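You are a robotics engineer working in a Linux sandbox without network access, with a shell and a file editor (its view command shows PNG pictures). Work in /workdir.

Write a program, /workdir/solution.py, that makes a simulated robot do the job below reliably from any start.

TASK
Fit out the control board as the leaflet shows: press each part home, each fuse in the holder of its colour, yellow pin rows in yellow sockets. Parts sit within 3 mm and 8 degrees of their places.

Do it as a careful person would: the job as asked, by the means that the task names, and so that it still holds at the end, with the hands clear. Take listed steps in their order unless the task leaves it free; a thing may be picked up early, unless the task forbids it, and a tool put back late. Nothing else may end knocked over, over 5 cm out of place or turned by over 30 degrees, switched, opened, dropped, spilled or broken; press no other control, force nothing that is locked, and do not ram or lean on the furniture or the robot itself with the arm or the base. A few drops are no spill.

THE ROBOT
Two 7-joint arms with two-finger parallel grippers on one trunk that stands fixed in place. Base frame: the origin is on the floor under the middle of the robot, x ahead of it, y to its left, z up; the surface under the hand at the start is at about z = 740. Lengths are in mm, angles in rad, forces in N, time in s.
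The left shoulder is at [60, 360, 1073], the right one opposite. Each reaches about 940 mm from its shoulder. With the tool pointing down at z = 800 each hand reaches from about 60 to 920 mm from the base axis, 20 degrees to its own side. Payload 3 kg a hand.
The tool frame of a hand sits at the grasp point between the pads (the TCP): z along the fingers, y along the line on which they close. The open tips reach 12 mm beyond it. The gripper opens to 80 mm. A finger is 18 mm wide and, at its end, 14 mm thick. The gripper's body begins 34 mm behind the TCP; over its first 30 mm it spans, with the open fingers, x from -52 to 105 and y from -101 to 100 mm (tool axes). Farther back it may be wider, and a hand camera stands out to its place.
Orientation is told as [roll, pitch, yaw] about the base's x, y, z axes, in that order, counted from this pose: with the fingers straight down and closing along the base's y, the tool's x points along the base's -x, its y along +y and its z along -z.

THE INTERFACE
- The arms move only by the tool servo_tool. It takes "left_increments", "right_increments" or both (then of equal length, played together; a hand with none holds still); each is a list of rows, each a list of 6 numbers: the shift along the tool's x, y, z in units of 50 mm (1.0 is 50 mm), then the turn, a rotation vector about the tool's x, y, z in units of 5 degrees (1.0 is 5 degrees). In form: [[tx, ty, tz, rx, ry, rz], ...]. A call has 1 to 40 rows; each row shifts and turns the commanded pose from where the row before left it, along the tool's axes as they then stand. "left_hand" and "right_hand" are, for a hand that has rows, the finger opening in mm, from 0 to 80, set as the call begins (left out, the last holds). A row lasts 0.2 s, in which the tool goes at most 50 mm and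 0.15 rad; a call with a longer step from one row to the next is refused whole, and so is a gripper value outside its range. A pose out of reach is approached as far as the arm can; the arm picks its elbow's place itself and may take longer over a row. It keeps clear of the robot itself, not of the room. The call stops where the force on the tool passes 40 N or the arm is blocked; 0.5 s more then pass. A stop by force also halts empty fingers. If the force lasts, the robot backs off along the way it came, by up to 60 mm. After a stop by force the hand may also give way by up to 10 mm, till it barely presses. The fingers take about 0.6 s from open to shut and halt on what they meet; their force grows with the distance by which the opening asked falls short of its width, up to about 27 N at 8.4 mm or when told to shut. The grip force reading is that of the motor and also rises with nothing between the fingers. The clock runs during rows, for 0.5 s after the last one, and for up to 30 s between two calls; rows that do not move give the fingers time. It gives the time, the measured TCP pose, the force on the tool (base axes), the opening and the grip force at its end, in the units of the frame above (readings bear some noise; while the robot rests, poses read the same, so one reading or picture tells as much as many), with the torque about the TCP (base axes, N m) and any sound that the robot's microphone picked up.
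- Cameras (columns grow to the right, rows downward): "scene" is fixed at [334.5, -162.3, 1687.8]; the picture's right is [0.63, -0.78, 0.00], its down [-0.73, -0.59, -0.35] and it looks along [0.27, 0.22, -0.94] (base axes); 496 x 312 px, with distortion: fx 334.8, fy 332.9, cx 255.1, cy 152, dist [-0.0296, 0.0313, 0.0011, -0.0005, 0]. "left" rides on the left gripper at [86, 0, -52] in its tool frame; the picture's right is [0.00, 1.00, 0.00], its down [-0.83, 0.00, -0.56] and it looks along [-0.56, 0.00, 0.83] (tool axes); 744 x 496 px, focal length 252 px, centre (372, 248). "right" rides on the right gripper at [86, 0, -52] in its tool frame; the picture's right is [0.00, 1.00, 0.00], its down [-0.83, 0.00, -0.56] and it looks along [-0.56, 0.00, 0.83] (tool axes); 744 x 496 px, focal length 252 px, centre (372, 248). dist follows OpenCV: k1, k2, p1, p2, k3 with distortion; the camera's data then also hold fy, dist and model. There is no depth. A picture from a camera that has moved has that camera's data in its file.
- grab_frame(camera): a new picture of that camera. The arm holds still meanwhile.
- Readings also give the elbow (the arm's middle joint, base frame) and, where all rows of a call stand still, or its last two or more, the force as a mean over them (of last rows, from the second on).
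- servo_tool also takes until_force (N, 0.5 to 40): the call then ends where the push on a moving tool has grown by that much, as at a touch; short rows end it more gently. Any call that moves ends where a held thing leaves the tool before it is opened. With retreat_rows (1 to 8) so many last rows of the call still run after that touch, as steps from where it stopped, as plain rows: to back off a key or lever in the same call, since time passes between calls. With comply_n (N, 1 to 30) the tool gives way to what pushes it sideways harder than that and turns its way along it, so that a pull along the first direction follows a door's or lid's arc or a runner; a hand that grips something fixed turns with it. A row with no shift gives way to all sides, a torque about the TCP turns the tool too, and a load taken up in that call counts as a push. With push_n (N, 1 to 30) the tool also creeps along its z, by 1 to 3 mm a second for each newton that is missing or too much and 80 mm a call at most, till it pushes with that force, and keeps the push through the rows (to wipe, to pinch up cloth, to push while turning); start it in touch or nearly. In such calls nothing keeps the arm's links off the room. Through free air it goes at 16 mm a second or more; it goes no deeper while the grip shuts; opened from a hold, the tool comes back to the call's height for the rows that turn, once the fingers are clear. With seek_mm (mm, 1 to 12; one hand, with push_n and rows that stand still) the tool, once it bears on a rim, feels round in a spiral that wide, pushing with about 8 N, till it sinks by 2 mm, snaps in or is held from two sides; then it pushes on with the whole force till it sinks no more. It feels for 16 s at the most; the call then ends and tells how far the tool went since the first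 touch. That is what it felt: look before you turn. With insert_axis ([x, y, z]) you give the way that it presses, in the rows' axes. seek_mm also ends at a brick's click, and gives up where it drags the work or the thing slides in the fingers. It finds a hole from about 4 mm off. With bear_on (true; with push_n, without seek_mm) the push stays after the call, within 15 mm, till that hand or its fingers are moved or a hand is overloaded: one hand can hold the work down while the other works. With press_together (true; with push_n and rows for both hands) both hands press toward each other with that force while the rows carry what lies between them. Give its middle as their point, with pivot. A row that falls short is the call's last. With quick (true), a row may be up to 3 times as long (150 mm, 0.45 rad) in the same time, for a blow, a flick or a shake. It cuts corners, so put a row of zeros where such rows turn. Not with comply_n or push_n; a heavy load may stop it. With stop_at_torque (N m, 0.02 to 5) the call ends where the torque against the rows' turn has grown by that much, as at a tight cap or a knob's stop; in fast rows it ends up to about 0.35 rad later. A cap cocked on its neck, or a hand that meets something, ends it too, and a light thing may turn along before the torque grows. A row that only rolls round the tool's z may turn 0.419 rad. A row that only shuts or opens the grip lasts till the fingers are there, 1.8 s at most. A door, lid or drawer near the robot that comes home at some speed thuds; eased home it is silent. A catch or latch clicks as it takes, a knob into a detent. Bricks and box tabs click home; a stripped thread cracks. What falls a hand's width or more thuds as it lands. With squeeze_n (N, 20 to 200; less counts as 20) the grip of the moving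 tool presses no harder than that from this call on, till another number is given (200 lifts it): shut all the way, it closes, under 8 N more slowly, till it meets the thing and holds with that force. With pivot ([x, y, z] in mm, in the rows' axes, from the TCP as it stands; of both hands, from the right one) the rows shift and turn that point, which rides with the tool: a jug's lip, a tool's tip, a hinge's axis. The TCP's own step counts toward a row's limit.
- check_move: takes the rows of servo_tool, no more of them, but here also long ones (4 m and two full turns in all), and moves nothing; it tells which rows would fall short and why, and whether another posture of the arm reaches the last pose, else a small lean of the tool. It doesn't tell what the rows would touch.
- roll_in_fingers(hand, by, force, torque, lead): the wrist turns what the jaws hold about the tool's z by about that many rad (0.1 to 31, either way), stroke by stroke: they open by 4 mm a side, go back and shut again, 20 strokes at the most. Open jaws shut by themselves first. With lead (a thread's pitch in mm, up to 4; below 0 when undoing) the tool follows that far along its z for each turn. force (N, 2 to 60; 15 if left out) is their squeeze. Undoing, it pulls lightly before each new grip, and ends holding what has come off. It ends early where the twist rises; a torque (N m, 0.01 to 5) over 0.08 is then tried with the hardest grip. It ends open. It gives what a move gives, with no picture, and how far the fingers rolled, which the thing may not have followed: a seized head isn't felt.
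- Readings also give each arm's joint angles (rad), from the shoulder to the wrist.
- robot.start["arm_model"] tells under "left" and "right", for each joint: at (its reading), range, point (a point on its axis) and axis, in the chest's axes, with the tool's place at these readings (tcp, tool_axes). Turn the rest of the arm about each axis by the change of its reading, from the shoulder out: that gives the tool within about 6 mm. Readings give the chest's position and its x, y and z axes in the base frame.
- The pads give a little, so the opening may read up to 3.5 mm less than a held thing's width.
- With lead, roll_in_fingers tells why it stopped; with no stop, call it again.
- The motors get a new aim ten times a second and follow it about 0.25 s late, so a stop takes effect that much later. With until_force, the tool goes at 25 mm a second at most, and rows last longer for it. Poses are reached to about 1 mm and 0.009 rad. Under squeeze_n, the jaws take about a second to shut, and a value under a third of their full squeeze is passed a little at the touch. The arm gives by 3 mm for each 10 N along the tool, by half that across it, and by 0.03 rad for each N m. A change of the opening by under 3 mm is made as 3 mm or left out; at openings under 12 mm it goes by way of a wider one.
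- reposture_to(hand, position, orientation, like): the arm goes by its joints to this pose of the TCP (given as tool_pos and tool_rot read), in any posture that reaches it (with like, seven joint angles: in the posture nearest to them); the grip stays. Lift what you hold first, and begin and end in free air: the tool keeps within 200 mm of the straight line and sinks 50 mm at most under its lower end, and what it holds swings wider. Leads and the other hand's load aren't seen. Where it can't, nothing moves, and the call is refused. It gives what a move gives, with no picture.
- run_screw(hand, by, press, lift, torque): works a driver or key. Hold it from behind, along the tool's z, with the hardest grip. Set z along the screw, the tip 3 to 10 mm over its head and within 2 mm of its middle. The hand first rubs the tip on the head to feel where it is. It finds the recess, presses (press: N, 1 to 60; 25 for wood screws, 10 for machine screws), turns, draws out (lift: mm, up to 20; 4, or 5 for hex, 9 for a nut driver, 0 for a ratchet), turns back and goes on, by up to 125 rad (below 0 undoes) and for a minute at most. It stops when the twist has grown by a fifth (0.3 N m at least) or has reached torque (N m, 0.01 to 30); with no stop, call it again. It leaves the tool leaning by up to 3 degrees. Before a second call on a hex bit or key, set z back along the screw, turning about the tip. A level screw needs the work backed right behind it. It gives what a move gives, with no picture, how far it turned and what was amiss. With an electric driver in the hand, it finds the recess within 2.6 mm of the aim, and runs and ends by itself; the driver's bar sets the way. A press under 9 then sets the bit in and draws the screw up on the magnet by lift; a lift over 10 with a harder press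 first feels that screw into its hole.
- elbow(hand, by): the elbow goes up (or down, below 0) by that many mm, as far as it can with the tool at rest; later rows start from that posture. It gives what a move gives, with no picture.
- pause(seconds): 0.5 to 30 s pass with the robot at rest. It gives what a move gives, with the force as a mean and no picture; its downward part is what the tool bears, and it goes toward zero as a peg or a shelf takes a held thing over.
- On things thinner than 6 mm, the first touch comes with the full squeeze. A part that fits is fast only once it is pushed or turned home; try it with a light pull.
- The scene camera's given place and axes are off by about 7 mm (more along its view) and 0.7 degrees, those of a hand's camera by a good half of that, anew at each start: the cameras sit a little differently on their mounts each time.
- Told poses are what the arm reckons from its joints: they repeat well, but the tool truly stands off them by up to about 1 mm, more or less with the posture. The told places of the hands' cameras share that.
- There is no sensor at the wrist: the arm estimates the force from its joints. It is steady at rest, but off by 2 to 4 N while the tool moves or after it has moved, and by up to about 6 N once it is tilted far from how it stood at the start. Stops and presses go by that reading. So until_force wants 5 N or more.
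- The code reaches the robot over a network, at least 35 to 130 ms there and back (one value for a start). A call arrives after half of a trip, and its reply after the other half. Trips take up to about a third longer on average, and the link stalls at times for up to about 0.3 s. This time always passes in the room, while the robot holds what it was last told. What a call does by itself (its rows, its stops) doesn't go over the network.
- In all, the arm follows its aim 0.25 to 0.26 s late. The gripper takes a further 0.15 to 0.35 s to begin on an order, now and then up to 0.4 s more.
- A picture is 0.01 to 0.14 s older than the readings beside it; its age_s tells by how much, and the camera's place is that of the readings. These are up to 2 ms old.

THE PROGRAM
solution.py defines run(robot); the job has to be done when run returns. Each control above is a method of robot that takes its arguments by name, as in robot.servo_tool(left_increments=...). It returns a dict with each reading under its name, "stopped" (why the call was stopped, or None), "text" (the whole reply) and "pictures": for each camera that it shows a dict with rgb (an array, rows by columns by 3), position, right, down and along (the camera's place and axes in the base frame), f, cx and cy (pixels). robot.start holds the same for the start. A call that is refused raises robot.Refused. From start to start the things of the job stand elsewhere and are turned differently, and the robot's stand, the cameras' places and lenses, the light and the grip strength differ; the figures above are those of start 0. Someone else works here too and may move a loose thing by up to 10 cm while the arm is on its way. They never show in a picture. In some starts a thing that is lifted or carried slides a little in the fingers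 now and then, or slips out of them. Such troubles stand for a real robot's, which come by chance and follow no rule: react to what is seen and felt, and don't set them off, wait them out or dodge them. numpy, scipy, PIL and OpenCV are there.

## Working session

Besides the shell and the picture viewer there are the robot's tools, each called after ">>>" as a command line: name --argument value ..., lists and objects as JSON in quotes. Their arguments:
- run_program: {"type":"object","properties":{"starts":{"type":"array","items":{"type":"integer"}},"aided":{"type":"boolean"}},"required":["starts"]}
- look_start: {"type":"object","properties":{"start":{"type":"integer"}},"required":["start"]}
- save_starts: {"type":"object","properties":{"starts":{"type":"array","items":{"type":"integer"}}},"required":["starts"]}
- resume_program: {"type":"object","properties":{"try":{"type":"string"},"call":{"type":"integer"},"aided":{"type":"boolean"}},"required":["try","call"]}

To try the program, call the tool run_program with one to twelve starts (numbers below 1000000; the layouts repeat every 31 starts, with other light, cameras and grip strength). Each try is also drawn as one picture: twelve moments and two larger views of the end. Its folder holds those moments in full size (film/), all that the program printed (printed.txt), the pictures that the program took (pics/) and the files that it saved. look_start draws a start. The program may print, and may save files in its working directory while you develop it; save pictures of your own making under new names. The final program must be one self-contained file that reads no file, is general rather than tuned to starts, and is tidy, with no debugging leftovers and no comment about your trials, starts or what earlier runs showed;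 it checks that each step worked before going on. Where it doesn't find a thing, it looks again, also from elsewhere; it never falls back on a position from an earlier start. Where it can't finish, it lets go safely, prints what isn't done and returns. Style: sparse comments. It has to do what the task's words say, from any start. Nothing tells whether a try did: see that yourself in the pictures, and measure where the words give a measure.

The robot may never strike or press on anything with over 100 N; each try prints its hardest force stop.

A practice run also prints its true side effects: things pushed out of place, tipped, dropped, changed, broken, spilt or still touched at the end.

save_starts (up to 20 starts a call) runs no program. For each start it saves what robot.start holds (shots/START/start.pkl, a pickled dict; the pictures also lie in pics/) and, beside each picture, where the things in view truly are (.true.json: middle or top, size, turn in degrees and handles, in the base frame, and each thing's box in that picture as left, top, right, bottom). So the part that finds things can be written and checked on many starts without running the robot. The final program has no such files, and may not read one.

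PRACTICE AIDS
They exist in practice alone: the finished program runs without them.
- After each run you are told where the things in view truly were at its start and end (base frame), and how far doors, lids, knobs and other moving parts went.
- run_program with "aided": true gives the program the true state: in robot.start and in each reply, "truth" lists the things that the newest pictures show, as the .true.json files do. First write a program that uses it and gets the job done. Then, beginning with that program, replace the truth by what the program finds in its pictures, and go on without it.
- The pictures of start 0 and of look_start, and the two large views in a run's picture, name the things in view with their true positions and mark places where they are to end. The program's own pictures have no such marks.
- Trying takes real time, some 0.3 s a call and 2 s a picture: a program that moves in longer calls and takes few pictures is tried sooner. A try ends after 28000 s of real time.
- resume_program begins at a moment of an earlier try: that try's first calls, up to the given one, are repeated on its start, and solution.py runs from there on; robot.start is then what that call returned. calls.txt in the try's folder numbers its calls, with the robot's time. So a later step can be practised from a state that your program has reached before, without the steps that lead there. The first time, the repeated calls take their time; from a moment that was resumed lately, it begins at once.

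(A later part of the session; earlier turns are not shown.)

```bash
cd /workdir && cat src/60_bench.py src/62_grasps.py src/65_parts.py
```

```text
# ---------------------------------------------------------------- getting to know the bench

FLOORS = Boxes.spanning((-900, 900, -420, 700, -200, TABLE_TOP), (-270, 270, -110, 110, -200, KIT_TOP),
                        (-88, 88, -63, 63, -200, 0))
FIXTURES = Boxes.joined(
    [FLOORS, Boxes.spanning(*((x * 78, x * 97, y * 49, y * 73, KIT_TOP, 1.5) for x in (-1, 1) for y in (-1, 1)))]
    + [Boxes.around(shape).at(lead) for shape, lead in NESTS + MARKS[:len(SEATS)]])
UNCHARTED = Boxes.spanning(*((side * 410, side * 700, -200, 200, TABLE_TOP, TABLE_TOP + 110) for side in (-1, 1)))


def leaflet_boxes(foot, half=215):
    """The room of a leaflet that leans back from a foot line along x."""
    return Boxes.spanning((-half, half, 0, 120, -20, 330)).at(foot @ turn(x=-LEAFLET_LEAN))


LEAFLET_LEAN = 35


def white_balance(view, board):
    """The gains that make the table in front of the kit board grey."""
    table = view.sample(lattice(board @ shift(z=TABLE_TOP), np.arange(-330, 330, 5), np.arange(-260, -140, 5))) + 1
    tint = np.nanmedian((table / table.mean(2, keepdims=True)).reshape(-1, 3), 0)
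    return 1 / np.clip(np.nan_to_num(tint, nan=1), 0.8, 1.25)


class Bench(Cell):
    """Finds the board, sets the cameras right and learns what stands around."""

    def __init__(self, robot):
        super().__init__(robot)
        self.robot, self.board, self.seated = robot, None, {}
        self.foot, self.clutter, self.tried = None, None, []

    def set_board(self, board, doubt=0.0):
        self.board = board
        leaflet = leaflet_boxes(board @ shift(0, 130, TABLE_TOP), 330) if self.foot is None else leaflet_boxes(self.foot)
        clutter = [UNCHARTED.at(board)] + (self.clutter or [])
        seated = [part.kind.boxes.at(self.seat(k)) for k, part in self.seated.items()]
        self.fixed = Boxes.joined([FIXTURES.at(board).grown(doubt), leaflet] + clutter + seated)

    def seat(self, k):
        return self.board @ MARKS[k][1]

    def things(self, without=None):
        known = [(shape, self.board @ lead) for shape, lead in NESTS + MARKS + [(TRAY, np.eye(4))]]
        known += [(part.kind.shape, self.seat(k)) for k, part in self.seated.items()]
        return known + [(part.kind.shape, part.pose) for part in self.loose if part is not without]

    def glance(self, hand, point, distance, yaw, lean):
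        """Looks at a point from about there; None if the hand cannot get near such a pose."""
        changes = np.array(list(product((0, 15, 35, 70), (0, -25, 25, -55, 55), (0, -10, 12, 26, 40))))
        poses = [hand.facing(point, distance + d, yaw + y, lean + tip) for d, y, tip in changes]
        if self.choose(hand, poses, abs(changes) @ (0.04, 0.04, 0.06)) is not None:
            return hand.look()

    def locate_board(self, views):
        for attempt, hand in enumerate(self.hands * 3):
            board, score = find_board(views, (640, 0), 280, 3)
            if score > 0.35:
                return self.set_board(board, 15)
            self.park(hand.other)
            view = self.glance(hand, (620, hand.side * 60 * attempt, TABLE), 380, 0, 25)
            views = [view] if view else views
        raise Trouble("the board is not to be seen")

    def calibrate(self, hand):
        """Sets a hand's camera by its fingers and by the board; gives the board's pose as this arm finds it."""
        hand.grip(46)
        views = [self.glance(hand, apply(self.board, (-150 * hand.side, -250, TABLE_TOP)), 210, 0, 5) or hand.look()]
        hand.grip(14)
        views.append(hand.look())
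        hand.gain = white_balance(views[0], self.board)
        starts = [shift(a / 2, b, a * 0.87) for a, b in product((-5, 0, 5), (-4, 0, 4))]
        hand.mount = inv(sight_fingers(hand, views, starts)) @ hand.mount
        hand.grip(0)
        sightings, board, side = [], self.board, hand.side
        for distance, yaw, lean in ((190, 0, 10), (150, -55 * side, 28), (140, 0, 34), (145, 0, 5), (150, 60, 26),
                                    (150, 110, 22), (170, 30, 18), (170, -30, 18), (210, 0, 25)):
            view = self.glance(hand, board[:3, 3], distance, yaw, lean) if len(sightings) < 6 else None
            if view is None:
                continue
            seen, information, gain = fit_board(view, board) if sightings else (board, None, 0)
            if gain < 0.08:
                seen, information, gain = fit_board(view, find_board([view], board[:3, 3], 50, 2)[0])
            if gain > 0.08:
                if len(sightings) == 1:
                    hand.blur = min((0.35, 0.5, 0.7, 0.9, 1.2, 1.5), key=lambda blur: misfit_at(view, seen, blur))
                sightings.append((view.tool, inv(view.pose) @ seen, whitener(information, 0.1, 0.3)))
                board = seen if len(sightings) == 1 else board
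                self.set_board(board, 3)
        if len(sightings) < 3:
            raise Trouble(f"the {hand.name} camera does not make out the board")
        hand.mount, board = hand_eye(hand, sightings, board)
        return board

    def prepare(self):
        self.locate_board([hand.look(self.robot.start["pictures"][hand.name]) for hand in self.hands])
        boards = []
        for hand in self.hands:
            self.park(hand.other)
            boards.append(self.calibrate(hand))
        self.set_board(level(between(*boards, 0.5)))

    def sweep(self, hand):
        """Views of the half of the bench on this hand's side."""
        self.park(hand.other)
        hand.grip(0)
        spots = (40, -90, -20, 8), (160, -90, 20, 8), (280, -80, -10, 8), (280, 100, 25, 22), (170, 110, -25, 22), (
            50, 120, 20, 22)
        views = [self.glance(hand, apply(self.board, (-x * hand.side, y, KIT_TOP)), 185, -yaw * hand.side, lean)
                 for x, y, yaw, lean in spots]
        return [view for view in views if view]


# ---------------------------------------------------------------- ways to hold a part

class Grasps:
    """Tool poses in a part's frame, each with the width held, the fingers' play on opening, and a cost."""

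    def __init__(self, pose, width, cost, play=2.0):
        self.pose, self.width = pose, width
        self.cost, self.play = cost + 0 * width, play + 0 * width

    @staticmethod
    def of(hand):
        """The grasp in which a hand has its part."""
        return Grasps(inv(hand.held.pose)[None], np.array([hand.span]), 0)

    def __getitem__(self, index):
        return Grasps(self.pose[index], self.width[index], self.cost[index], self.play[index])

    def __len__(self):
        return len(self.width)

    def __add__(self, other):
        return Grasps(*(np.concatenate([getattr(self, key), getattr(other, key)]) for key in ("pose", "width", "cost", "play")))

    def dearer(self, cost):
        """The same grasps at an added cost, without those that it rules out."""
        return Grasps(self.pose, self.width, self.cost + cost, self.play)[np.isfinite(self.cost + cost)]

    def moved(self, before, after=np.eye(4)):
        return Grasps(before @ self.pose @ after, self.width, self.cost, self.play)

    def fingers(self, play=None):
        return finger_boxes(self.width, self.width + 2 * (self.play if play is None else play), swept=True).at(self.pose)

    def bearings(self):
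        """Numbers the different orientations; gives the cheapest grasp of each and every grasp's number."""
        order = np.argsort(self.cost)
        keys = np.round(self.pose[order, :3, :3].reshape(-1, 9) * 50 + 0.123).astype(int)
        _, first, number = np.unique(keys, axis=0, return_index=True, return_inverse=True)
        return order[first], number.ravel()[np.argsort(order)]


def face_grasps(shape, axis, cell=0.6):
    """The grasps that close on a part's body along its x (0) or y (1), from all round that axis."""
    u, z = (grid.ravel() for grid in np.meshgrid(np.arange(-21 + cell / 2, 21, cell), np.arange(-12 + cell / 2, 24, cell)))
    low, high = shape.low[:, :, None], shape.high[:, :, None]
    inside = (low[:, 1 - axis] < u) & (u < high[:, 1 - axis]) & (low[:, 2] < z) & (z < high[:, 2])
    far, near = np.where(inside, high[:, axis], -99).max(0), np.where(inside, low[:, axis], 99).min(0)
    points = np.c_[u * axis, u * (1 - axis), z][far > near]
    far, near = far[far > near], near[far > near]
    side, depth = (grid.reshape(-1, 1) for grid in np.meshgrid(np.arange(-14, 15, 2), np.arange(-22, 9, 1.0)))
    found = None
    for angle in range(0, 360, 15):
        tool = shift(*shape.centre) @ turn(z=90 * (1 - axis)) @ turn(y=angle)
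        across, _, along = apply(inv(tool), points).T
        across, along = abs(across - side), along - depth
        lane = (across < PAD_HALF + 1) & (along < PAD_TIP + 1)
        outer, inner = np.where(lane, far, -99).max(1, keepdims=True), np.where(lane, near, 99).min(1, keepdims=True)
        touch = (across < PAD_HALF - 0.5) & (along > PAD_ROOT) & (along < PAD_TIP - 0.5)
        touch = (touch & (far > outer - 0.7) & (near < inner + 0.7) & (points[:, 2] > 0)).astype(float)
        count = touch.sum(1) + 1e-6
        middle = touch @ points / count[:, None]
        spread = np.sqrt(np.maximum(touch @ (points ** 2).sum(1) / count - (middle ** 2).sum(1), 1e-6))
        lopsided = abs(middle[:, 1 - axis])
        cost = 6 / spread + 25 / (count * cell ** 2) + 0.12 * lopsided + 0.002 * (side ** 2)[:, 0]
        poses = np.tile(tool, (len(side), 1, 1))
        poses[:, :3, 3] += side * tool[:3, 0] + depth * tool[:3, 2] + (outer + inner) / 2 * np.eye(3)[axis]
        some = Grasps(poses, (outer - inner)[:, 0], cost)[cost < 8]
        found = found + some if found else some
    return found


def rough_grasps(kind, pose):
    """Grasps from above at any turn, in the base frame; they serve to carry a part, not to place it."""
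    boxes = kind.boxes.at(pose)
    cube = np.array(list(product(np.linspace(-1, 1, 9), repeat=3)))
    points = np.concatenate([apply(middle, cube * size[:3]) for middle, size in zip(boxes.poses, boxes.sizes)])
    side, depth = (grid.reshape(-1, 1) for grid in np.meshgrid(np.arange(-9, 10, 3), np.arange(-18, 3, 1.0)))
    found = kind.grasps[:0]
    for yaw, lean in product(range(0, 180, 15), (0, -15, 15, -30, 30)):
        tool = shift(*apply(pose, kind.weight)) @ turn(z=yaw) @ DOWN @ turn(y=lean)
        x, y, z = apply(inv(tool), points).T
        inside = np.minimum(PAD_HALF - abs(x - side), PAD_TIP - z + depth)
        ends, spots = [], []
        for sign in (1, -1):
            ends.append(np.where(inside > -1, sign * y, -99).max(1, keepdims=True))
            touch = (inside > 1.2) & (z - depth > PAD_ROOT) & (sign * y > ends[-1] - 1.5)
            spots.append(touch @ np.c_[x, z] / np.where(touch.any(1), touch.sum(1), np.nan)[:, None])
        width = (ends[0] + ends[1])[:, 0]
        cost = 2 + 10 * norm(spots[0] - spots[1], axis=1) / width + 0.12 * norm(spots[0] + spots[1], axis=1)
        cost += 0.1 * abs(side[:, 0]) + 0.15 * np.maximum(-6 - depth[:, 0], 0)
        poses = np.tile(tool, (len(side), 1, 1))
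        poses[:, :3, 3] += np.c_[side, (ends[0] - ends[1]) / 2, depth] @ tool[:3, :3].T
        found += Grasps(poses, width, cost)[(width > 3) & (cost < 14)]
    return found


def with_room(grasps, obstacles, both_ways=True):
    """Those of some grasps, given in the base frame, that leave the hand room; the fingers get the play that suits."""
    grasps = grasps[grasps.pose[:, 2, 2] < -0.6]
    gap = grasps.fingers(1.5).gap(obstacles, 3)
    grasps = grasps.dearer(np.where(gap > 0.1, 0.8 / np.maximum(gap, 0.6), np.inf))
    plays, raised = np.array([1.5, 2.5, 3.5, 5.0]), grasps.moved(shift(z=3))
    slack = np.array([np.minimum(raised.fingers(play).gap(obstacles, 5) * 1.3 + 0.3, play) for play in plays])
    grasps.play = plays[slack.argmax(0)]
    grasps = grasps.dearer(3 / np.maximum(slack.max(0), 0.1) + 2.5 * (1 + grasps.pose[:, 2, 2]))
    if both_ways:
        grasps += grasps.moved(np.eye(4), turn(z=180))
    gap = np.minimum(*(PALM.at(grasps.pose @ shift(z=-back)).gap(obstacles, 20) for back in (0, STANDOFF)))
    return grasps.dearer(np.where(gap > 5, 6 / np.maximum(gap, 5), np.inf))


def couples(giving, taking, count=6):
    """The best pairs of grasps by which two hands can hold a part at once, as indices and costs."""
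    i, j = np.nonzero(giving.pose[:, :3, 2] @ taking.pose[:, :3, 2].T < 0.06)
    (ones, one), (others, other) = giving.bearings(), taking.bearings()
    sort = one[i] * len(others) + other[j]
    sorts, index = np.unique(sort, return_inverse=True)
    a, b = giving[ones[sorts // len(others)]], taking[others[sorts % len(others)]]
    roomy = (PALM.at(a.pose @ shift(z=-8)).gap(PALM.at(b.pose @ shift(z=-8)), 8) > -2)[index]
    i, j, sort = i[roomy], j[roomy], sort[roomy]
    cost, found = giving.cost[i] + taking.cost[j], {}
    order = np.argsort(cost)[np.unique(np.geomspace(2000, len(cost) + 2000, 20000).astype(int)[1:-1]) - 2000] if len(i) else i
    for batch in np.array_split(order, len(order) // 1000 + 1) if len(order) else ():
        if len(found) >= count and sorted(pair[0] for pair in found.values())[count - 1] < cost[batch[0]] + 1.5:
            break
        a, b = giving[i[batch]], taking[j[batch]]
        near = a.fingers(2).gap(b.fingers(3), 4)
        batch, a, b, near = batch[near > 0.7], a[near > 0.7], b[near > 0.7], near[near > 0.7]
        far = np.minimum(PALM.at(a.pose).gap(PALM.at(b.pose) + b.fingers(3), 15), PALM.at(b.pose).gap(a.fingers(2), 15))
        for k, total in zip(batch[far > 4], (cost[batch] + 5 / near + 16 / np.maximum(far, 4))[far > 4]):
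            found[sort[k]] = min(found.get(sort[k], (np.inf,)), (total, i[k], j[k]))
    return sorted(found.values())[:count]


# ---------------------------------------------------------------- finding the parts

PLAN_X, PLAN_Y = np.arange(-440, 440, 1.5), np.arange(-330, 240, 1.5)


def floor_under(points):
    """Height of the table or the kit board under points, in the board's frame."""
    return np.where((abs(points[..., 0]) < 270) & (abs(points[..., 1]) < 110), KIT_TOP, TABLE_TOP)


HUES = {"red": (-25, 12), "green": (95, 165), "blue": (205, 243), "purple": (243, 300)}
TELLTALES = {"driver": "blue", "blue fuse": "blue", "red fuse": "red", "display": "red", "radio": "purple",
             "plug": "green", "relay": "any"}


def hues_of(image):
    hue, saturation, light = np.moveaxis(cv2.cvtColor(image, cv2.COLOR_RGB2HSV), 2, 0)
    strong = (saturation > 0.27) & (saturation * light > 12)
    return {name: strong & ((hue - low) % 360 < high - low) for name, (low, high) in HUES.items()}


def telltales(view, board, known):
    """Maps of a picture, by hue, and for anything off-colour or sharp-edged; known things are left out."""
    def over(z, x, y, middle=0):
        return (abs(view.ground(board @ shift(0, middle, z))) < (x, y)).all(2)

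    image, tray = blurred(view.image, 0.9), over(0, 98, 74) | over(KIT_TOP, 98, 74)
    wood = over(KIT_TOP, 267, 107)
    lines = (over(KIT_TOP, 273, 113) | over(TABLE_TOP, 273, 113)) & ~wood | over(KIT_TOP, 34, 8, -95)
< truncated lines 280-320 >
...ame]))
        planes, downs = ConvexHull(self.shape.verts).equations, []
        for plane in planes:
            down = plane[:3]
            foot = self.weight - down * (down @ self.weight + plane[3])
            fresh = all(apply(twin, down) @ other < 0.995 for other in downs for twin in self.twins)
            if fresh and (planes @ np.r_[foot, 1]).max() < 0.3:
                downs.append(down)
        self.rests = [align(down, (0, 0, -1)) for down in downs]
        middle = shift(*self.shape.centre) if name == "plug" else shift(z=self.top / 2)
        tips = {"relay": (0, 90, 180, 270), "plug": (0, 180)}.get(name, (0, 180)[:len(self.twins)])
        self.lookalikes = np.array([middle @ turn(y=tip) @ turn(z=yaw) @ inv(middle)
                                    for tip in tips for yaw in (0, 180)[:3 - len(self.twins)]])

    @cached_property
    def grasps(self):
        return face_grasps(self.shape, 0) + face_grasps(self.shape, 1)

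    def lying(self, turned, at, floor):
        pose = shift(*at) @ turned @ shift(*-self.shape.centre)
        return shift(z=floor - apply(pose, self.shape.verts)[:, 2].min()) @ pose

    def differ(self, a, b):
        centre = shift(*self.shape.centre)
        return min((apart(a @ twin @ centre, b @ centre) for twin in self.twins), key=lambda d: d[1])

    def alike(self, a, b, degrees=10):
        return norm(apply(a - b, self.shape.centre)) < degrees / 3 and any(
            ((a @ twin)[:3, :3] * b[:3, :3]).sum() > 1 + 2 * np.cos(np.radians(degrees)) for twin in self.twins)


KINDS = {name: Kind(name) for name in PARTS}


class Part:
    """A part as last seen; its pose is in the base frame, or in the tool's while it is held.

    lead is the misfit by which this pose has beaten those that look like it."""

    def __init__(self, kind, pose, lead=0.0):
        self.kind, self.pose, self.lead = kind, pose, lead

    def at(self, pose):
        return Part(self.kind, pose, self.lead)

    @property
    def middle(self):
        return apply(self.pose, self.kind.shape.centre)


def settled(part, board):
    """The part laid exactly on the table or the kit board, if it was seen to lie about so."""
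    kind, up = part.kind, part.pose[2, :3]
    floor = board[2, 3] + floor_under(apply(inv(board) @ part.pose, kind.weight))
    rest = max(((rest @ twin)[2, :3] for rest in kind.rests for twin in kind.twins), key=lambda rest: rest @ up)
    pose = kind.lying(frame(part.pose[:3, :3]) @ align(rest, up), part.middle, floor)
    mm, degrees = kind.differ(pose, part.pose)
    flat = mm < 2.5 and degrees < 8 and kind.boxes.at(pose).gap(FLOORS.at(board)) > -1
    return part.at(pose) if flat else part


def held_still(kind, pose, degrees, mm):
    """A prior on a pose, its spreads given in the base's axes about the part's middle."""
    link = carry(shift(*kind.shape.centre) @ frame(pose[:3, :3].T))
    return pose, link.T @ stiffness(degrees, mm) @ link


def part_patches(kind, views, things, points, step, border=2):
    patches = [Patch(view, kind.shape, points, border, step, 3 if step == 1 else 2, things + view.things, plain=1,
                     strict=0.3 if step == 1 else 1) for view in views]
    return [patch for patch in patches if not patch.empty]


def bare_misfit(patches):
    return max(sum(patch.compare(None, False)[0] for patch in patches), 1)


def recognise(guesses, views, things, oddness):
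    """Fits guesses (kind, prior) to views of a spot, ever finer; gives the best as a part.

    oddness tells for a kind and its poses by how many mm these float or sink into the bench."""
    best = [(0, kind, prior[0], prior) for kind, prior in guesses]
    for step, count, slack, rounds, keep in ((2, 2, 0.7, 10, 4), (2, 3, 0.7, 10, 4), (1, 3, 0.4, 10, 1)):
        if (step, count) == (2, 3):
            _, kind, pose, _ = best[0]
            middle = shift(*kind.shape.centre)
            poses = [pose @ middle @ turn(*way) @ inv(middle) for way in np.r_[np.eye(3), -np.eye(3)] * 12]
            best += [(0, kind, pose, held_still(kind, pose, 15, 4)) for pose in poses]
        fitted, window = [], np.concatenate([apply(pose, kind.outline.verts) for _, kind, pose, _ in best])
        for kind in dict.fromkeys(guess[1] for guess in best):
            patches = part_patches(kind, views[:count], things, window, step, 5)
            fits = [(*fit(patches, pose, prior, slack, rounds)[:2], prior) for _, sort, pose, prior in best if sort is kind]
            bare, odd = bare_misfit(patches), oddness(kind, np.array([pose for pose, _, _ in fits]))
            odd = np.maximum(odd - 2 * slack - 0.5, 0) * 0.03
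            fitted += [(1 - cost / bare - fine, kind, pose, prior) for (pose, cost, prior), fine in zip(fits, odd)]
        best = []
        for gain, kind, pose, prior in sorted(fitted, key=lambda guess: -guess[0]):
            if len(best) < keep and not any(sort is kind and kind.alike(pose, other) for _, sort, other, _ in best):
                best.append((gain, kind, pose, prior))
    return Part(*best[0][1:3])


def refine(part, views, things, prior, slack=0.4):
    """The part as some views show it, starting from the pose of the prior."""
    pose = prior[0]
    for step in (2, 1):
        patches = part_patches(part.kind, views, things, apply(pose, part.kind.shape.verts), step, 4 + 4 * step)
        pose = fit(patches, pose, prior, slack)[0]
    return part.at(pose)


def right_way_round(part, views, things, oddness):
    """The part, or the same with its pins elsewhere or its rows swapped, whichever the views favour."""
    kind, odd = part.kind, oddness(part.kind, part.pose @ part.kind.lookalikes)
    likes = kind.lookalikes[odd < odd[0] + 3]
    costs = np.r_[-part.lead / 2, np.zeros(len(likes) - 1)]
    for patch in part_patches(kind, views, things, np.concatenate([apply(part.pose @ like, kind.outline.verts) for like in likes]), 1, 6):
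        tries = []
        for _ in range(2):
            like = likes[1 + np.argmin(tries[0][1:]) if tries and len(likes) > 1 else 0]
            body = fit([patch], part.pose @ like, held_still(kind, part.pose @ like, 2, 0.8), 0, 8)[0] @ inv(like)
            tries.append([patch.colour_misfit(body @ like) for like in likes])
        costs += np.min(tries, 0)
    best = costs.argmin()
    return Part(kind, part.pose @ likes[best], np.delete(costs, best).min(initial=costs[best] + 1000) - costs[best])


def sharpness(patches, pose):
    """By what share the misfit grows, at the least, when the shape is drawn 1.5 mm aside in every view."""
    here = sum(patch.compare(pose, False)[0] for patch in patches)
    aside = [sum(patch.compare(shift(*patch.view.pose[:3, axis] * way) @ pose, False)[0] for patch in patches)
             for axis in (0, 1) for way in (1.5, -1.5)]
    return min(aside) / max(here, 1) - 1


def plainness(part, views, things):
    """How well views bear out a part: its sharpness, and the share of the misfit that it takes away."""
    patches = part_patches(part.kind, views, things, apply(part.pose, part.kind.shape.verts), 1, 8)
    pose = fit(patches, part.pose, held_still(part.kind, part.pose, 0.5, 0.3), 0, 4)[0]
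    return sharpness(patches, pose), 1 - sum(patch.compare(pose, False)[0] for patch in patches) / bare_misfit(patches)


def all_turns(count):
    """Orientations spread evenly."""
    k = np.arange(count) + 0.5
    near, far = np.sqrt(k / count), np.sqrt(1 - k / count)
    a, b = 2 * np.pi * k / np.sqrt(2), 2 * np.pi * k / 1.533751168755204
    turns = Rotation.from_quat(np.c_[near * np.sin(a), near * np.cos(a), far * np.sin(b), far * np.cos(b)])
    return np.array([frame(rot) for rot in turns.as_matrix()])


def grain(dx, dy):
    """Edges as two channels that do not tell light-to-dark from dark-to-light; strong ones count alike."""
    return np.stack([dx * dx - dy * dy, 2 * dx * dy], -1) / (dx * dx + dy * dy + 1)[..., None]


def flat_signs(view, kind, grid, wooden, things):
    """For a view laid flat: how well each spot suits a part's own hue, brass and greys, and its edges."""
    image = blurred(view.image, 0.9)
    image[view.covered(things, 1)] = np.nan
    flat = view.sample(grid, image)
    seen = cv2.erode(np.isfinite(flat[..., 0]).astype(np.float32), np.ones((3, 3)))
    flat = np.nan_to_num(flat) + 1
    hues, warmth = hues_of(flat), (flat @ WARM) / (flat @ GREY + 25) / (WOOD @ WARM)
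    coloured = np.any(list(hues.values()), 0)
    light = np.log(flat + 20) * 2.2
    edges = grain(cv2.Sobel(light, -1, 1, 0), cv2.Sobel(light, -1, 0, 1)).mean(2)
    own = 1.6 * hues.get(kind.hue, coloured) - 0.6
    brass = (1 - wooden) * (np.clip(warmth * 2 - 0.6, 0, 1) - 0.3) - 0.5 * coloured
    greys = wooden * (np.clip(1.6 - warmth * 2, 0, 1) - 0.6) - 0.7 * coloured
    return (np.dstack([own, brass, greys, 3 * blurred(edges, 1)]) * seen[..., None]).astype(np.float32)


def flat_models(kind, poses, eye, at, half):
    """What flat_signs would like to see of a part at each of many poses, 1 mm to the pixel."""
    shape, size = kind.outline, 2 * half + 1
    sheets = np.zeros((len(poses), size, size), np.uint8)
    rays = poses[:, None, :3, 3] + shape.verts @ poses[:, :3, :3].transpose(0, 2, 1) - eye
    corners = (eye + rays * (at[2] - eye[2]) / rays[..., 2:] - at)[..., :2] + half
    tints, labels = np.unique(shape.tints, return_inverse=True)
    for sheet, uv, seen in zip(sheets, np.round(corners * 16).astype(np.int32), inv(poses)[:, :3] @ np.r_[eye, 1]):
        for k in shape.order(seen):
            cv2.fillConvexPoly(sheet, uv[shape.faces[k]], int(labels[k]) + 1, cv2.LINE_8, 4)
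    sheets = sheets.reshape(-1, size)
    paints = COLOURS[tints // 6].astype(np.float32)
    own = np.any(list(hues_of(paints[None]).values()), 0)[0]
    brass = ~own & (paints @ WARM > 30)
    sorts = np.r_[np.zeros((1, 3)), np.c_[own, brass, ~own & ~brass]].astype(np.float32)
    shades = blurred(np.r_[np.zeros((1, 4)), np.c_[sorts[1:, 0] + 1, paints.mean(1) / 100, np.cos(tints), np.sin(tints)]].astype(np.float32)[sheets], 0.6)
    edges = grain(*(cv2.Sobel(shades, -1, *order) for order in ((1, 0), (0, 1)))).mean(2)
    return np.dstack([sorts[sheets], edges]).reshape(len(poses), -1)


def shortlist(kind, views, things, board, at, reach=14, keep=20):
    """The poses near a spot, lying flat or leaning, that correlate best with two views; each with a prior."""
    spot, half = apply(inv(board), at), int(kind.shape.radius * 1.15) + 2
    floors = np.unique(floor_under(spot + np.array(list(product((-20, 20), (-20, 20), (0,)))))) + board[2, 3]
    at = np.r_[at[:2], floors.mean() + 8]
    flat = [kind.lying(turn(z=yaw) @ rest, at, floor) for floor in floors for rest in kind.rests for yaw in range(0, 360, 10)]
    leaning = all_turns(1000)
    leaning = [kind.lying(turned, at, min(floors[0] + 2, at[2] - 4)) for turned in leaning]
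    poses, steps, score = np.array(flat + leaning), np.arange(-half - reach, half + reach + 1.0), 0
    grid = lattice(shift(*at), steps, steps)
    for view in views[:2]:
        eye = view.pose[:3, 3]
        under = apply(inv(board), eye + (grid - eye) * (board[2, 3] + KIT_TOP - eye[2]) / (at[2] - eye[2]))
        signs = flat_signs(view, kind, grid, floor_under(under) > TABLE_TOP, things + view.things)
        windows = np.lib.stride_tricks.sliding_window_view(signs, (2 * half + 1, 2 * half + 1, 5))
        match = (flat_models(kind, poses, eye, at, half) @ windows.reshape((2 * reach + 1) ** 2, -1).T)
        match = match.reshape(len(poses), 2 * reach + 1, -1)
        match[len(flat):] = 0.97 * maximum_filter(match[len(flat):], (1, 3, 3))
        score = score + match
    score, guesses = score.reshape(len(poses), -1), []
    for k in np.argsort(-score.max(1))[:300]:
        pose = shift(*np.array(divmod(score[k].argmax(), 2 * reach + 1))[::-1] - reach) @ poses[k]
        lies, same = k < len(flat), [prior[0] for lay, prior in guesses if lay == (k < len(flat))]
        if len(same) < keep // 2 and not any(kind.alike(pose, other, 22) for other in same):
            guesses.append((lies, held_still(kind, pose, *(((0.7, 0.7, 15), (4, 4, 0.25)) if lies else (15, 4)))))
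    return [(kind, prior) for _, prior in guesses]


def best_views(views, at):
    """The views that show a spot, the nearest first."""
    def shows(view):
        u, v = view.project(at).astype(int)
        return view.sees(at, 28) and not view.covered(view.things, 14)[v, u]

    return sorted(filter(shows, views), key=lambda view: norm(view.pose[:3, 3] - at))


def kit_piece(board, at):
    """The bit of the kit board near a spot."""
    x, y, _ = apply(inv(board), at)
    (x0, x1), (y0, y1) = np.clip((x - 65, x + 65), -270, 270), np.clip((y - 65, y + 65), -110, 110)
    if x0 == x1 or y0 == y1:
        return []
    return [(Shape([block((x0 + x1) / 2, (y0 + y1) / 2, x1 - x0, y1 - y0, TABLE_TOP, KIT_TOP - 0.3, "wood")]), board)]


def find_leaflet(signs):
    """The foot of the leaflet in the board's frame: the longest line in a plan of evidence that has clear table before it."""
    best, step = (0, None), PLAN_X[1] - PLAN_X[0]
    for yaw in np.arange(-20, 20.1, 0.5):
        along = lattice(turn(z=yaw), PLAN_X, np.arange(60, 260, step))
        cells = ((along[..., :2] - (PLAN_X[0], PLAN_Y[0])) / step).astype(np.float32)
        turned = cv2.remap(signs, cells[..., 0], cells[..., 1], cv2.INTER_LINEAR)
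        line = cv2.blur(turned[6:] - turned[:-6], (int(420 / step), 3), borderType=cv2.BORDER_CONSTANT)
        _, top, _, (u, v) = cv2.minMaxLoc(line)
        if top > best[0]:
            best = top, shift(*along[v + 6, u, :2], TABLE_TOP) @ turn(z=yaw) @ shift(y=2)
    return best[1] if best[0] > 0.3 else None


def find_heaps(signs):
    """Where the plan shows things much larger than a part, and the room to leave them, in the board's frame."""
    solid = cv2.morphologyEx((signs > 0.4).astype(np.uint8), cv2.MORPH_OPEN, np.ones((9, 9)))
    _, labels, stats, _ = cv2.connectedComponentsWithStats(solid)
    cut = (stats[:, 0] == 0) | (stats[:, 0] + stats[:, 2] == len(PLAN_X))
    large, spans = np.flatnonzero(stats[:, 4] > np.where(cut, 80, 1800))[1:], []
    for u, v, wide, deep, _ in stats[large]:
        x0, x1 = PLAN_X[u] - 250 * (u == 0), PLAN_X[u + wide - 1] + 250 * (u + wide == len(PLAN_X))
        y0, y1 = PLAN_Y[v], PLAN_Y[v + deep - 1]
        spans += [(x0 + 10, x1 - 10, y0, y1, TABLE_TOP, TABLE_TOP + 30)]
        spans += [(x0 + 60, x1 - 60, y0 - 20, y1 + 20, TABLE_TOP, TABLE_TOP + 140)] * int(x1 - x0 > 150)
    return cv2.dilate(np.isin(labels, large).astype(np.uint8), np.ones((17, 17))) > 0, spans


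def peaks(signs, plan, least, radius=13):
    """Spots where the evidence is thickest, the strongest first."""
    signs, spots = blurred(signs, 4), []
    while signs.max() > least and len(spots) < 12:
        v, u = np.unravel_index(signs.argmax(), signs.shape)
        spots.append(plan[v, u])
        cv2.circle(signs, (int(u), int(v)), radius, 0, -1)
    return spots
```

```bash
cd /workdir && sed -n 24,72p src/65_parts.py; cat src/70_finder.py src/75_routes.py
```

```text
def telltales(view, board, known):
    """Maps of a picture, by hue, and for anything off-colour or sharp-edged; known things are left out."""
    def over(z, x, y, middle=0):
        return (abs(view.ground(board @ shift(0, middle, z))) < (x, y)).all(2)

    image, tray = blurred(view.image, 0.9), over(0, 98, 74) | over(KIT_TOP, 98, 74)
    wood = over(KIT_TOP, 267, 107)
    lines = (over(KIT_TOP, 273, 113) | over(TABLE_TOP, 273, 113)) & ~wood | over(KIT_TOP, 34, 8, -95)
    plain = ~(view.covered(known, 4) | lines | tray)
    light = np.log(image + 25)
    edges = np.hypot(cv2.Sobel(light, -1, 1, 0), cv2.Sobel(light, -1, 0, 1)).max(2)
    edges = cv2.morphologyEx(np.clip(edges * 2 - 0.7, 0, 1) * plain, cv2.MORPH_CLOSE, np.ones((7, 7)))
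    colour = np.clip(strangeness(image, np.where(plain, wood, 0.5)) / (5 + 0.08 * image.mean(2)) - 0.5, 0, 1)
    layers = dict(hues_of(image), any=np.maximum(edges * 0.7, colour))
    blank = np.where(view.covered(view.things, 5), np.nan, ~(view.covered(known[len(NESTS):], 4) | tray))
    return {name: (layer * blank).astype(np.float32) for name, layer in layers.items()}


def evidence(views, board, known):
    """The telltale maps of many views merged into plans of the bench, and the plans' grid."""
    plan = lattice(np.eye(4), PLAN_X, PLAN_Y)
    plan[..., 2] = floor_under(plan) + 6
    points, totals, weights = apply(board, plan), dict.fromkeys([*HUES, "any"], 0), 0.1
    for view in views:
        flat = {name: view.sample(points, layer) for name, layer in telltales(view, board, known).items()}
        weight = (200 / norm(points - view.pose[:3, 3], axis=2)) ** 5 * np.isfinite(flat["any"])
        totals, weights = {name: totals[name] + np.nan_to_num(flat[name]) * weight for name in flat}, weights + weight
    return {name: (total / weights).astype(np.float32) for name, total in totals.items()}, plan


def thickest(signs, plan, start, radius):
    """Climbs from a spot to the middle of the evidence round it; gives that and the area of evidence there."""
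    for _ in range(8):
        weight = signs * (norm(plan[..., :2] - start[:2], axis=2) < radius)
        start = (np.tensordot(weight, plan, 2) + 1e-3 * start) / (weight.sum() + 1e-3)
    return start, weight.sum() * (plan[0, 1, 0] - plan[0, 0, 0]) ** 2


class Kind:
    """A sort of part, with the ways in which it can lie on a flat top."""

    def __init__(self, name):
        self.name, self.shape = name, Shape(PARTS[name])
        self.boxes = Boxes.around(self.shape)
        self.twins = [np.eye(4), turn(z=180)] if "fuse" in name else [np.eye(4)]
        low, high = self.shape.low, self.shape.high
        self.weight = np.average((low + high) / 2, 0, (high - low).prod(1))
        self.pins, self.top = -low[:, 2].min(), high[:, 2].max()
        self.hue, self.outline = TELLTALES[name], Shape(merged(PARTS[name]))


class Finder(Bench):
    """Finds the loose parts and how they lie."""

    def missing(self):
        """The kinds of which not all parts are accounted for."""
        known = [part.kind.name for part in self.loose + list(self.seated.values()) + [h.held for h in self.hands] if part]
        wanted = [name for name, _, _ in SEATS]
        return [kind for name, kind in KINDS.items() if known.count(name) < wanted.count(name)]

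    def chart(self, views):
        """Plans of what is not yet explained; notes the leaflet and large things on the way."""
        signs, plan = evidence(views, self.board, self.things())
        foot = find_leaflet(signs["any"]) if self.foot is None else inv(self.board) @ self.foot
        paper = np.zeros(plan.shape[:2], bool)
        if foot is not None:
            self.foot, across = self.board @ foot, apply(inv(foot), plan)
            paper = (across[..., 1] > -8) & (abs(across[..., 0]) < 215 + across[..., 1])
        heaps, spans = find_heaps(signs["any"] * ~paper)
        if self.clutter is None:
            self.clutter = [Boxes.spanning(span).at(self.board) for span in spans]
        self.set_board(self.board)
        return {hue: layer * ~(paper | heaps) for hue, layer in signs.items()}, plan

    def close_views(self, at):
        """Two near views of a spot, from different sides."""
        views = []
        for hand in sorted(self.hands, key=lambda hand: hand.side * (self.board[1, 3] - at[1])):
            self.clear_away(hand.other, at)
            if hand.width < 70 and not hand.held:
                hand.grip(80)
            views += filter(None, [self.glance(hand, at, 105, yaw, 26) for yaw in (-45, 45)])
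            if len(views) > 1:
                break
        return views

    def oddness(self, kind, poses):
        boxes = kind.boxes.at(poses)
        return np.maximum(-boxes.gap(FLOORS.at(self.board)), boxes.gap(self.scenery()))

    def identify(self, kinds, views, at):
        """The part of one of these kinds that some views show at a spot, if any."""
        if not views:
            return None
        things = self.things()
        guesses = [guess for kind in kinds for guess in shortlist(kind, views, things, self.board, at)]
        things += kit_piece(self.board, at)
        part = right_way_round(recognise(guesses, views, things, self.oddness), views[:3], things, self.oddness)
        part = refine(part, views[:3], things, held_still(part.kind, part.pose, 1, 0.7))
        part.score = plainness(part, views[:2], things)
        return settled(part, self.board), part.score

    def search(self, views):
        """Looks closely at whatever the views hint at, coloured things first, till all parts are found."""
        tried = []
        for hues, least in ((list(HUES), 0.1), (list(HUES), 0.06), (["any"], 0.25), (["any"], 0.13)):
            if not self.missing():
                break
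            signs, plan = self.chart(views)
            self.unknown = [apply(self.board, spot) for spot in peaks(signs["any"], plan, 0.45)]
            spots = [(hue, apply(self.board, thickest(signs[hue], plan, spot, 17)[0]))
                     for hue in hues for spot in peaks(signs[hue], plan, least, 22 if hue == "any" else 13)]
            for hue, at in sorted(spots, key=lambda spot: spot[1][1] * (len(hues) > 1)):
                kinds = [kind for kind in self.missing() if hue in (kind.hue, "any")]
                near = [part.middle for part in self.loose if hue in (part.kind.hue, "any")]
                near += [place for sort, place in tried if sort == hue]
                if kinds and all(norm((at - place)[:2]) > 12 for place in near):
                    tried.append((hue, at))
                    close = self.close_views(at)
                    views = views + close
                    part = self.identify(kinds, best_views(close, at) + best_views(views[:-len(close) or None], at), at)
                    if part:
                        self.loose.append(part)
                        self.unknown = [place for place in self.unknown if norm((place - part.middle)[:2]) > 22]
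        self.unknown = []

    def survey(self):
        self.search([view for hand in self.hands[::-1] for view in self.sweep(hand)])

    def look_for(self, kind, at):
        """Finds a part again: where it should be, then round there, then all over the bench."""
        at = np.r_[at[:2], self.board[2, 3] + floor_under(apply(inv(self.board), at)) + 6]
        views = self.close_views(at)
        part = self.identify([kind], best_views(views, at), at)
        if part:
            self.loose.append(part)
            return
        hand = self.hands[int(at[1] < self.board[1, 3])]
        self.clear_away(hand.other, at)
        self.search(views + [view for view in (self.glance(hand, at, 210, yaw, 12) for yaw in (-40, 40)) if view])
        if kind in self.missing():
            self.survey()


# ---------------------------------------------------------------- planning a part's way to its seat

HANDOVER, DETOUR = 2.0, 40.0
TABLE_EDGE = 280


class Planner(Finder):
    """Chooses grasps, and places for the hands to meet."""

    def within_reach(self, hand, grasps, obstacles):
        if not len(grasps):
            return grasps
        first, number = grasps.bearings()
        return grasps.dearer(self.postures(hand, grasps.pose[first], obstacles)[1][number])

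    def at_seat(self, hand, grasps, k, both_ways=False):
        """Those of some grasps, in the part's frame, with which a hand can put the part into a seat."""
        obstacles, found = self.scenery(), grasps[:0]
        for twin in KINDS[SEATS[k][0]].twins:
            seat = self.seat(k) @ twin
            roomy = with_room(grasps.moved(seat), obstacles, both_ways)
            found += self.within_reach(hand, roomy.dearer(6 * (1 + roomy.pose[:, 2, 2])), obstacles).moved(inv(seat))
        return found

    def untried(self, grasps):
        """Grasps in the base frame, made dearer where they are like those tried before."""
        for tool in self.tried:
            near = norm(grasps.pose[:, :3, 3] - tool[:3, 3], axis=1) < 25
            grasps = grasps.dearer(near * (3 + 8 * (abs(grasps.pose[:, :3, 1] @ tool[:3, 1]) > 0.9)))
        return grasps

    def routes(self, part, k, ends):
        """Ways to pick a part up, as (cost, hand, grasp, whether that does for more than carrying)."""
        obstacles, ways = self.scenery(part), []
        roomy = self.untried(with_room(part.kind.grasps.moved(part.pose), obstacles))
        for hand in self.hands:
            picks = self.within_reach(hand, roomy, obstacles).moved(inv(part.pose))
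            if not len(picks):
                continue
            ways.append((picks.cost.min() + DETOUR, hand, picks[picks.cost.argmin()], False))
            direct = self.at_seat(hand, picks, k)
            if len(direct):
                same = abs(picks.pose - direct.pose[direct.cost.argmin()]).max((1, 2)).argmin()
                ways.append((direct.cost.min(), hand, picks[same], True))
            ways += [(cost + HANDOVER, hand, picks[i], True) for cost, i, _ in couples(picks, ends[hand.other], 2)]
        if all(way[0] > DETOUR + 8 for way in ways):
            roomy = self.untried(with_room(rough_grasps(part.kind, part.pose), obstacles))
            for hand in self.hands:
                picks = self.within_reach(hand, roomy, obstacles).moved(inv(part.pose))
                ways += [(picks.cost[n] + DETOUR + 4, hand, picks[n], False) for n in np.argsort(picks.cost)[:1]]
        return sorted(ways, key=lambda way: way[0])

    def pairings(self, hand, tools, others, cost):
        """The best of many pairs of poses that the two arms can take at once: its number and the two postures."""
        scenery, hint = self.scenery(), cost + np.random.default_rng(0).random(len(cost)) * 3
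        keep = np.argsort(hint)[:min(np.isfinite(hint).sum(), 900)]
        keep = keep[(PALM.at(tools[keep]) + PALM.at(others[keep])).gap(scenery) > 25][:120] if len(keep) else keep
        if not len(keep):
            return []
        mine, effort = self.postures(hand, tools[keep], scenery)
        its, more = self.postures(hand.other, others[keep], scenery)
        arms = hand.chain.links(mine), hand.other.chain.links(its)
        room = np.minimum((arms[0] + PALM.at(tools[keep])).gap(arms[1]), arms[0].gap(PALM.at(others[keep])))
        total = np.where(room > 20, cost[keep] + effort + more, np.inf)
        return [(keep[n], mine[n], its[n]) for n in np.argsort(total)[:4] if total[n] < np.inf]

    def meetings(self, hand, links, costs):
        """Places for both hands, the best first, with the other tool at one of some poses in this tool's frame.

        Each is the pose's number, this tool's pose and the two postures."""
        spots = [(x, y, TABLE + z) for x, y in ((440, 0), (500, 0), (470, 70), (470, -70)) for z in (70, 120, 180, 240)]
        turns = [turn(z=yaw) @ turn(x=tip) @ turn(y=roll)
                 for yaw, tip, roll in product((-35, 0, 35), (-25, 0, 25), range(0, 360, 30))]
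        places = np.array([shift(*spot) @ turned for spot in spots for turned in turns])
        tools = np.concatenate([places @ align((0, 0, 1) - link[:3, 2], (0, -hand.side, 0)) for link in links])
        number = np.repeat(np.arange(len(links)), len(places))
        others = tools @ np.array(links)[number]
        rise = np.maximum(tools[:, 2, 2], others[:, 2, 2])
        cost = np.array(costs)[number] + (tools[:, 2, 3] - TABLE) / 80 + np.where(rise < 0.3, np.maximum(rise, -0.2), np.inf)
        return [(number[n], tools[n], mine, its) for n, mine, its in self.pairings(hand, tools, others, cost)]

    def showings(self, hand):
        """Poses and postures of both hands in which both cameras see a held part, at right angles, against bare table."""
        middle = np.array([0, 0, 12])
        own = unit(hand.mount[:3, 3] - middle)
        places = np.array([shift(x, y, TABLE + z) @ turn(z=yaw) for x, y, z, yaw in product(
            (380, 430, 480), (-60, 60), (95, 125, 160), range(0, 360, 20))])
        holder, tools, others, spots = PALM + finger_boxes(30) + LUMP.at(shift(z=10)), [], [], []
        for side, ahead, roll in product((-1, 1), (0.3, 0.5), range(0, 360, 30)):
            way = unit((0, side, 0) + ahead * np.cross(own, (0, 1, 0)))
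            link = shift(*middle + 105 * way) @ align((0, 0, 1), -way) @ turn(z=roll) @ turn(x=-18) @ inv(hand.other.mount)
            if (PALM + finger_boxes(0, 80)).at(link).gap(holder) > SWING_ROOM:
                tools.append(places @ align(own + way, (0, 0, 1)) @ shift(*-middle))
                others.append(tools[-1] @ link)
                rays = np.array([own, way]) @ tools[-1][:, :3, :3].transpose(0, 2, 1)
                spots.append(places[:, None, :3, 3] - rays * (places[:, 2:3, 3:] - TABLE) / rays[..., 2:])
        tools, others, spots = np.concatenate(tools), np.concatenate(others), np.concatenate(spots)
        bare = np.minimum(-110 - apply(inv(self.board), spots)[..., 1], spots[..., 0] - TABLE_EDGE).min(1)
        cost = np.maximum(70 - bare, 0) / 8 + (tools[:, 2, 3] - TABLE) / 60
        for poses, side in ((tools, hand.side), (others, -hand.side)):
            cost += 3 * np.maximum(poses[:, 1, 2] * side + 0.2, 0) + 3 * np.maximum(-poses[:, 0, 2] - 0.2, 0)
        return [(tools[n], mine, others[n], its) for n, mine, its in self.pairings(hand, tools, others, cost)]

    def bring_together(self, hand, tool, mine, other, its):
        """Takes both hands to their poses, in an order in which they do not block each other."""
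        moves = [(hand, tool, mine), (hand.other, other, its)]
        gaps = [(one.body(pose) + one.chain.links(q)[0]).gap(
            one.other.body(one.other.pose) + one.other.chain.links(one.other.joints)[0], 60) for one, pose, q in moves]
        if max(gaps) < 40:
            self.park(hand.other)
        for move in moves[::-1] if gaps[0] < 40 <= gaps[1] else moves:
            self.travel(*move)
```

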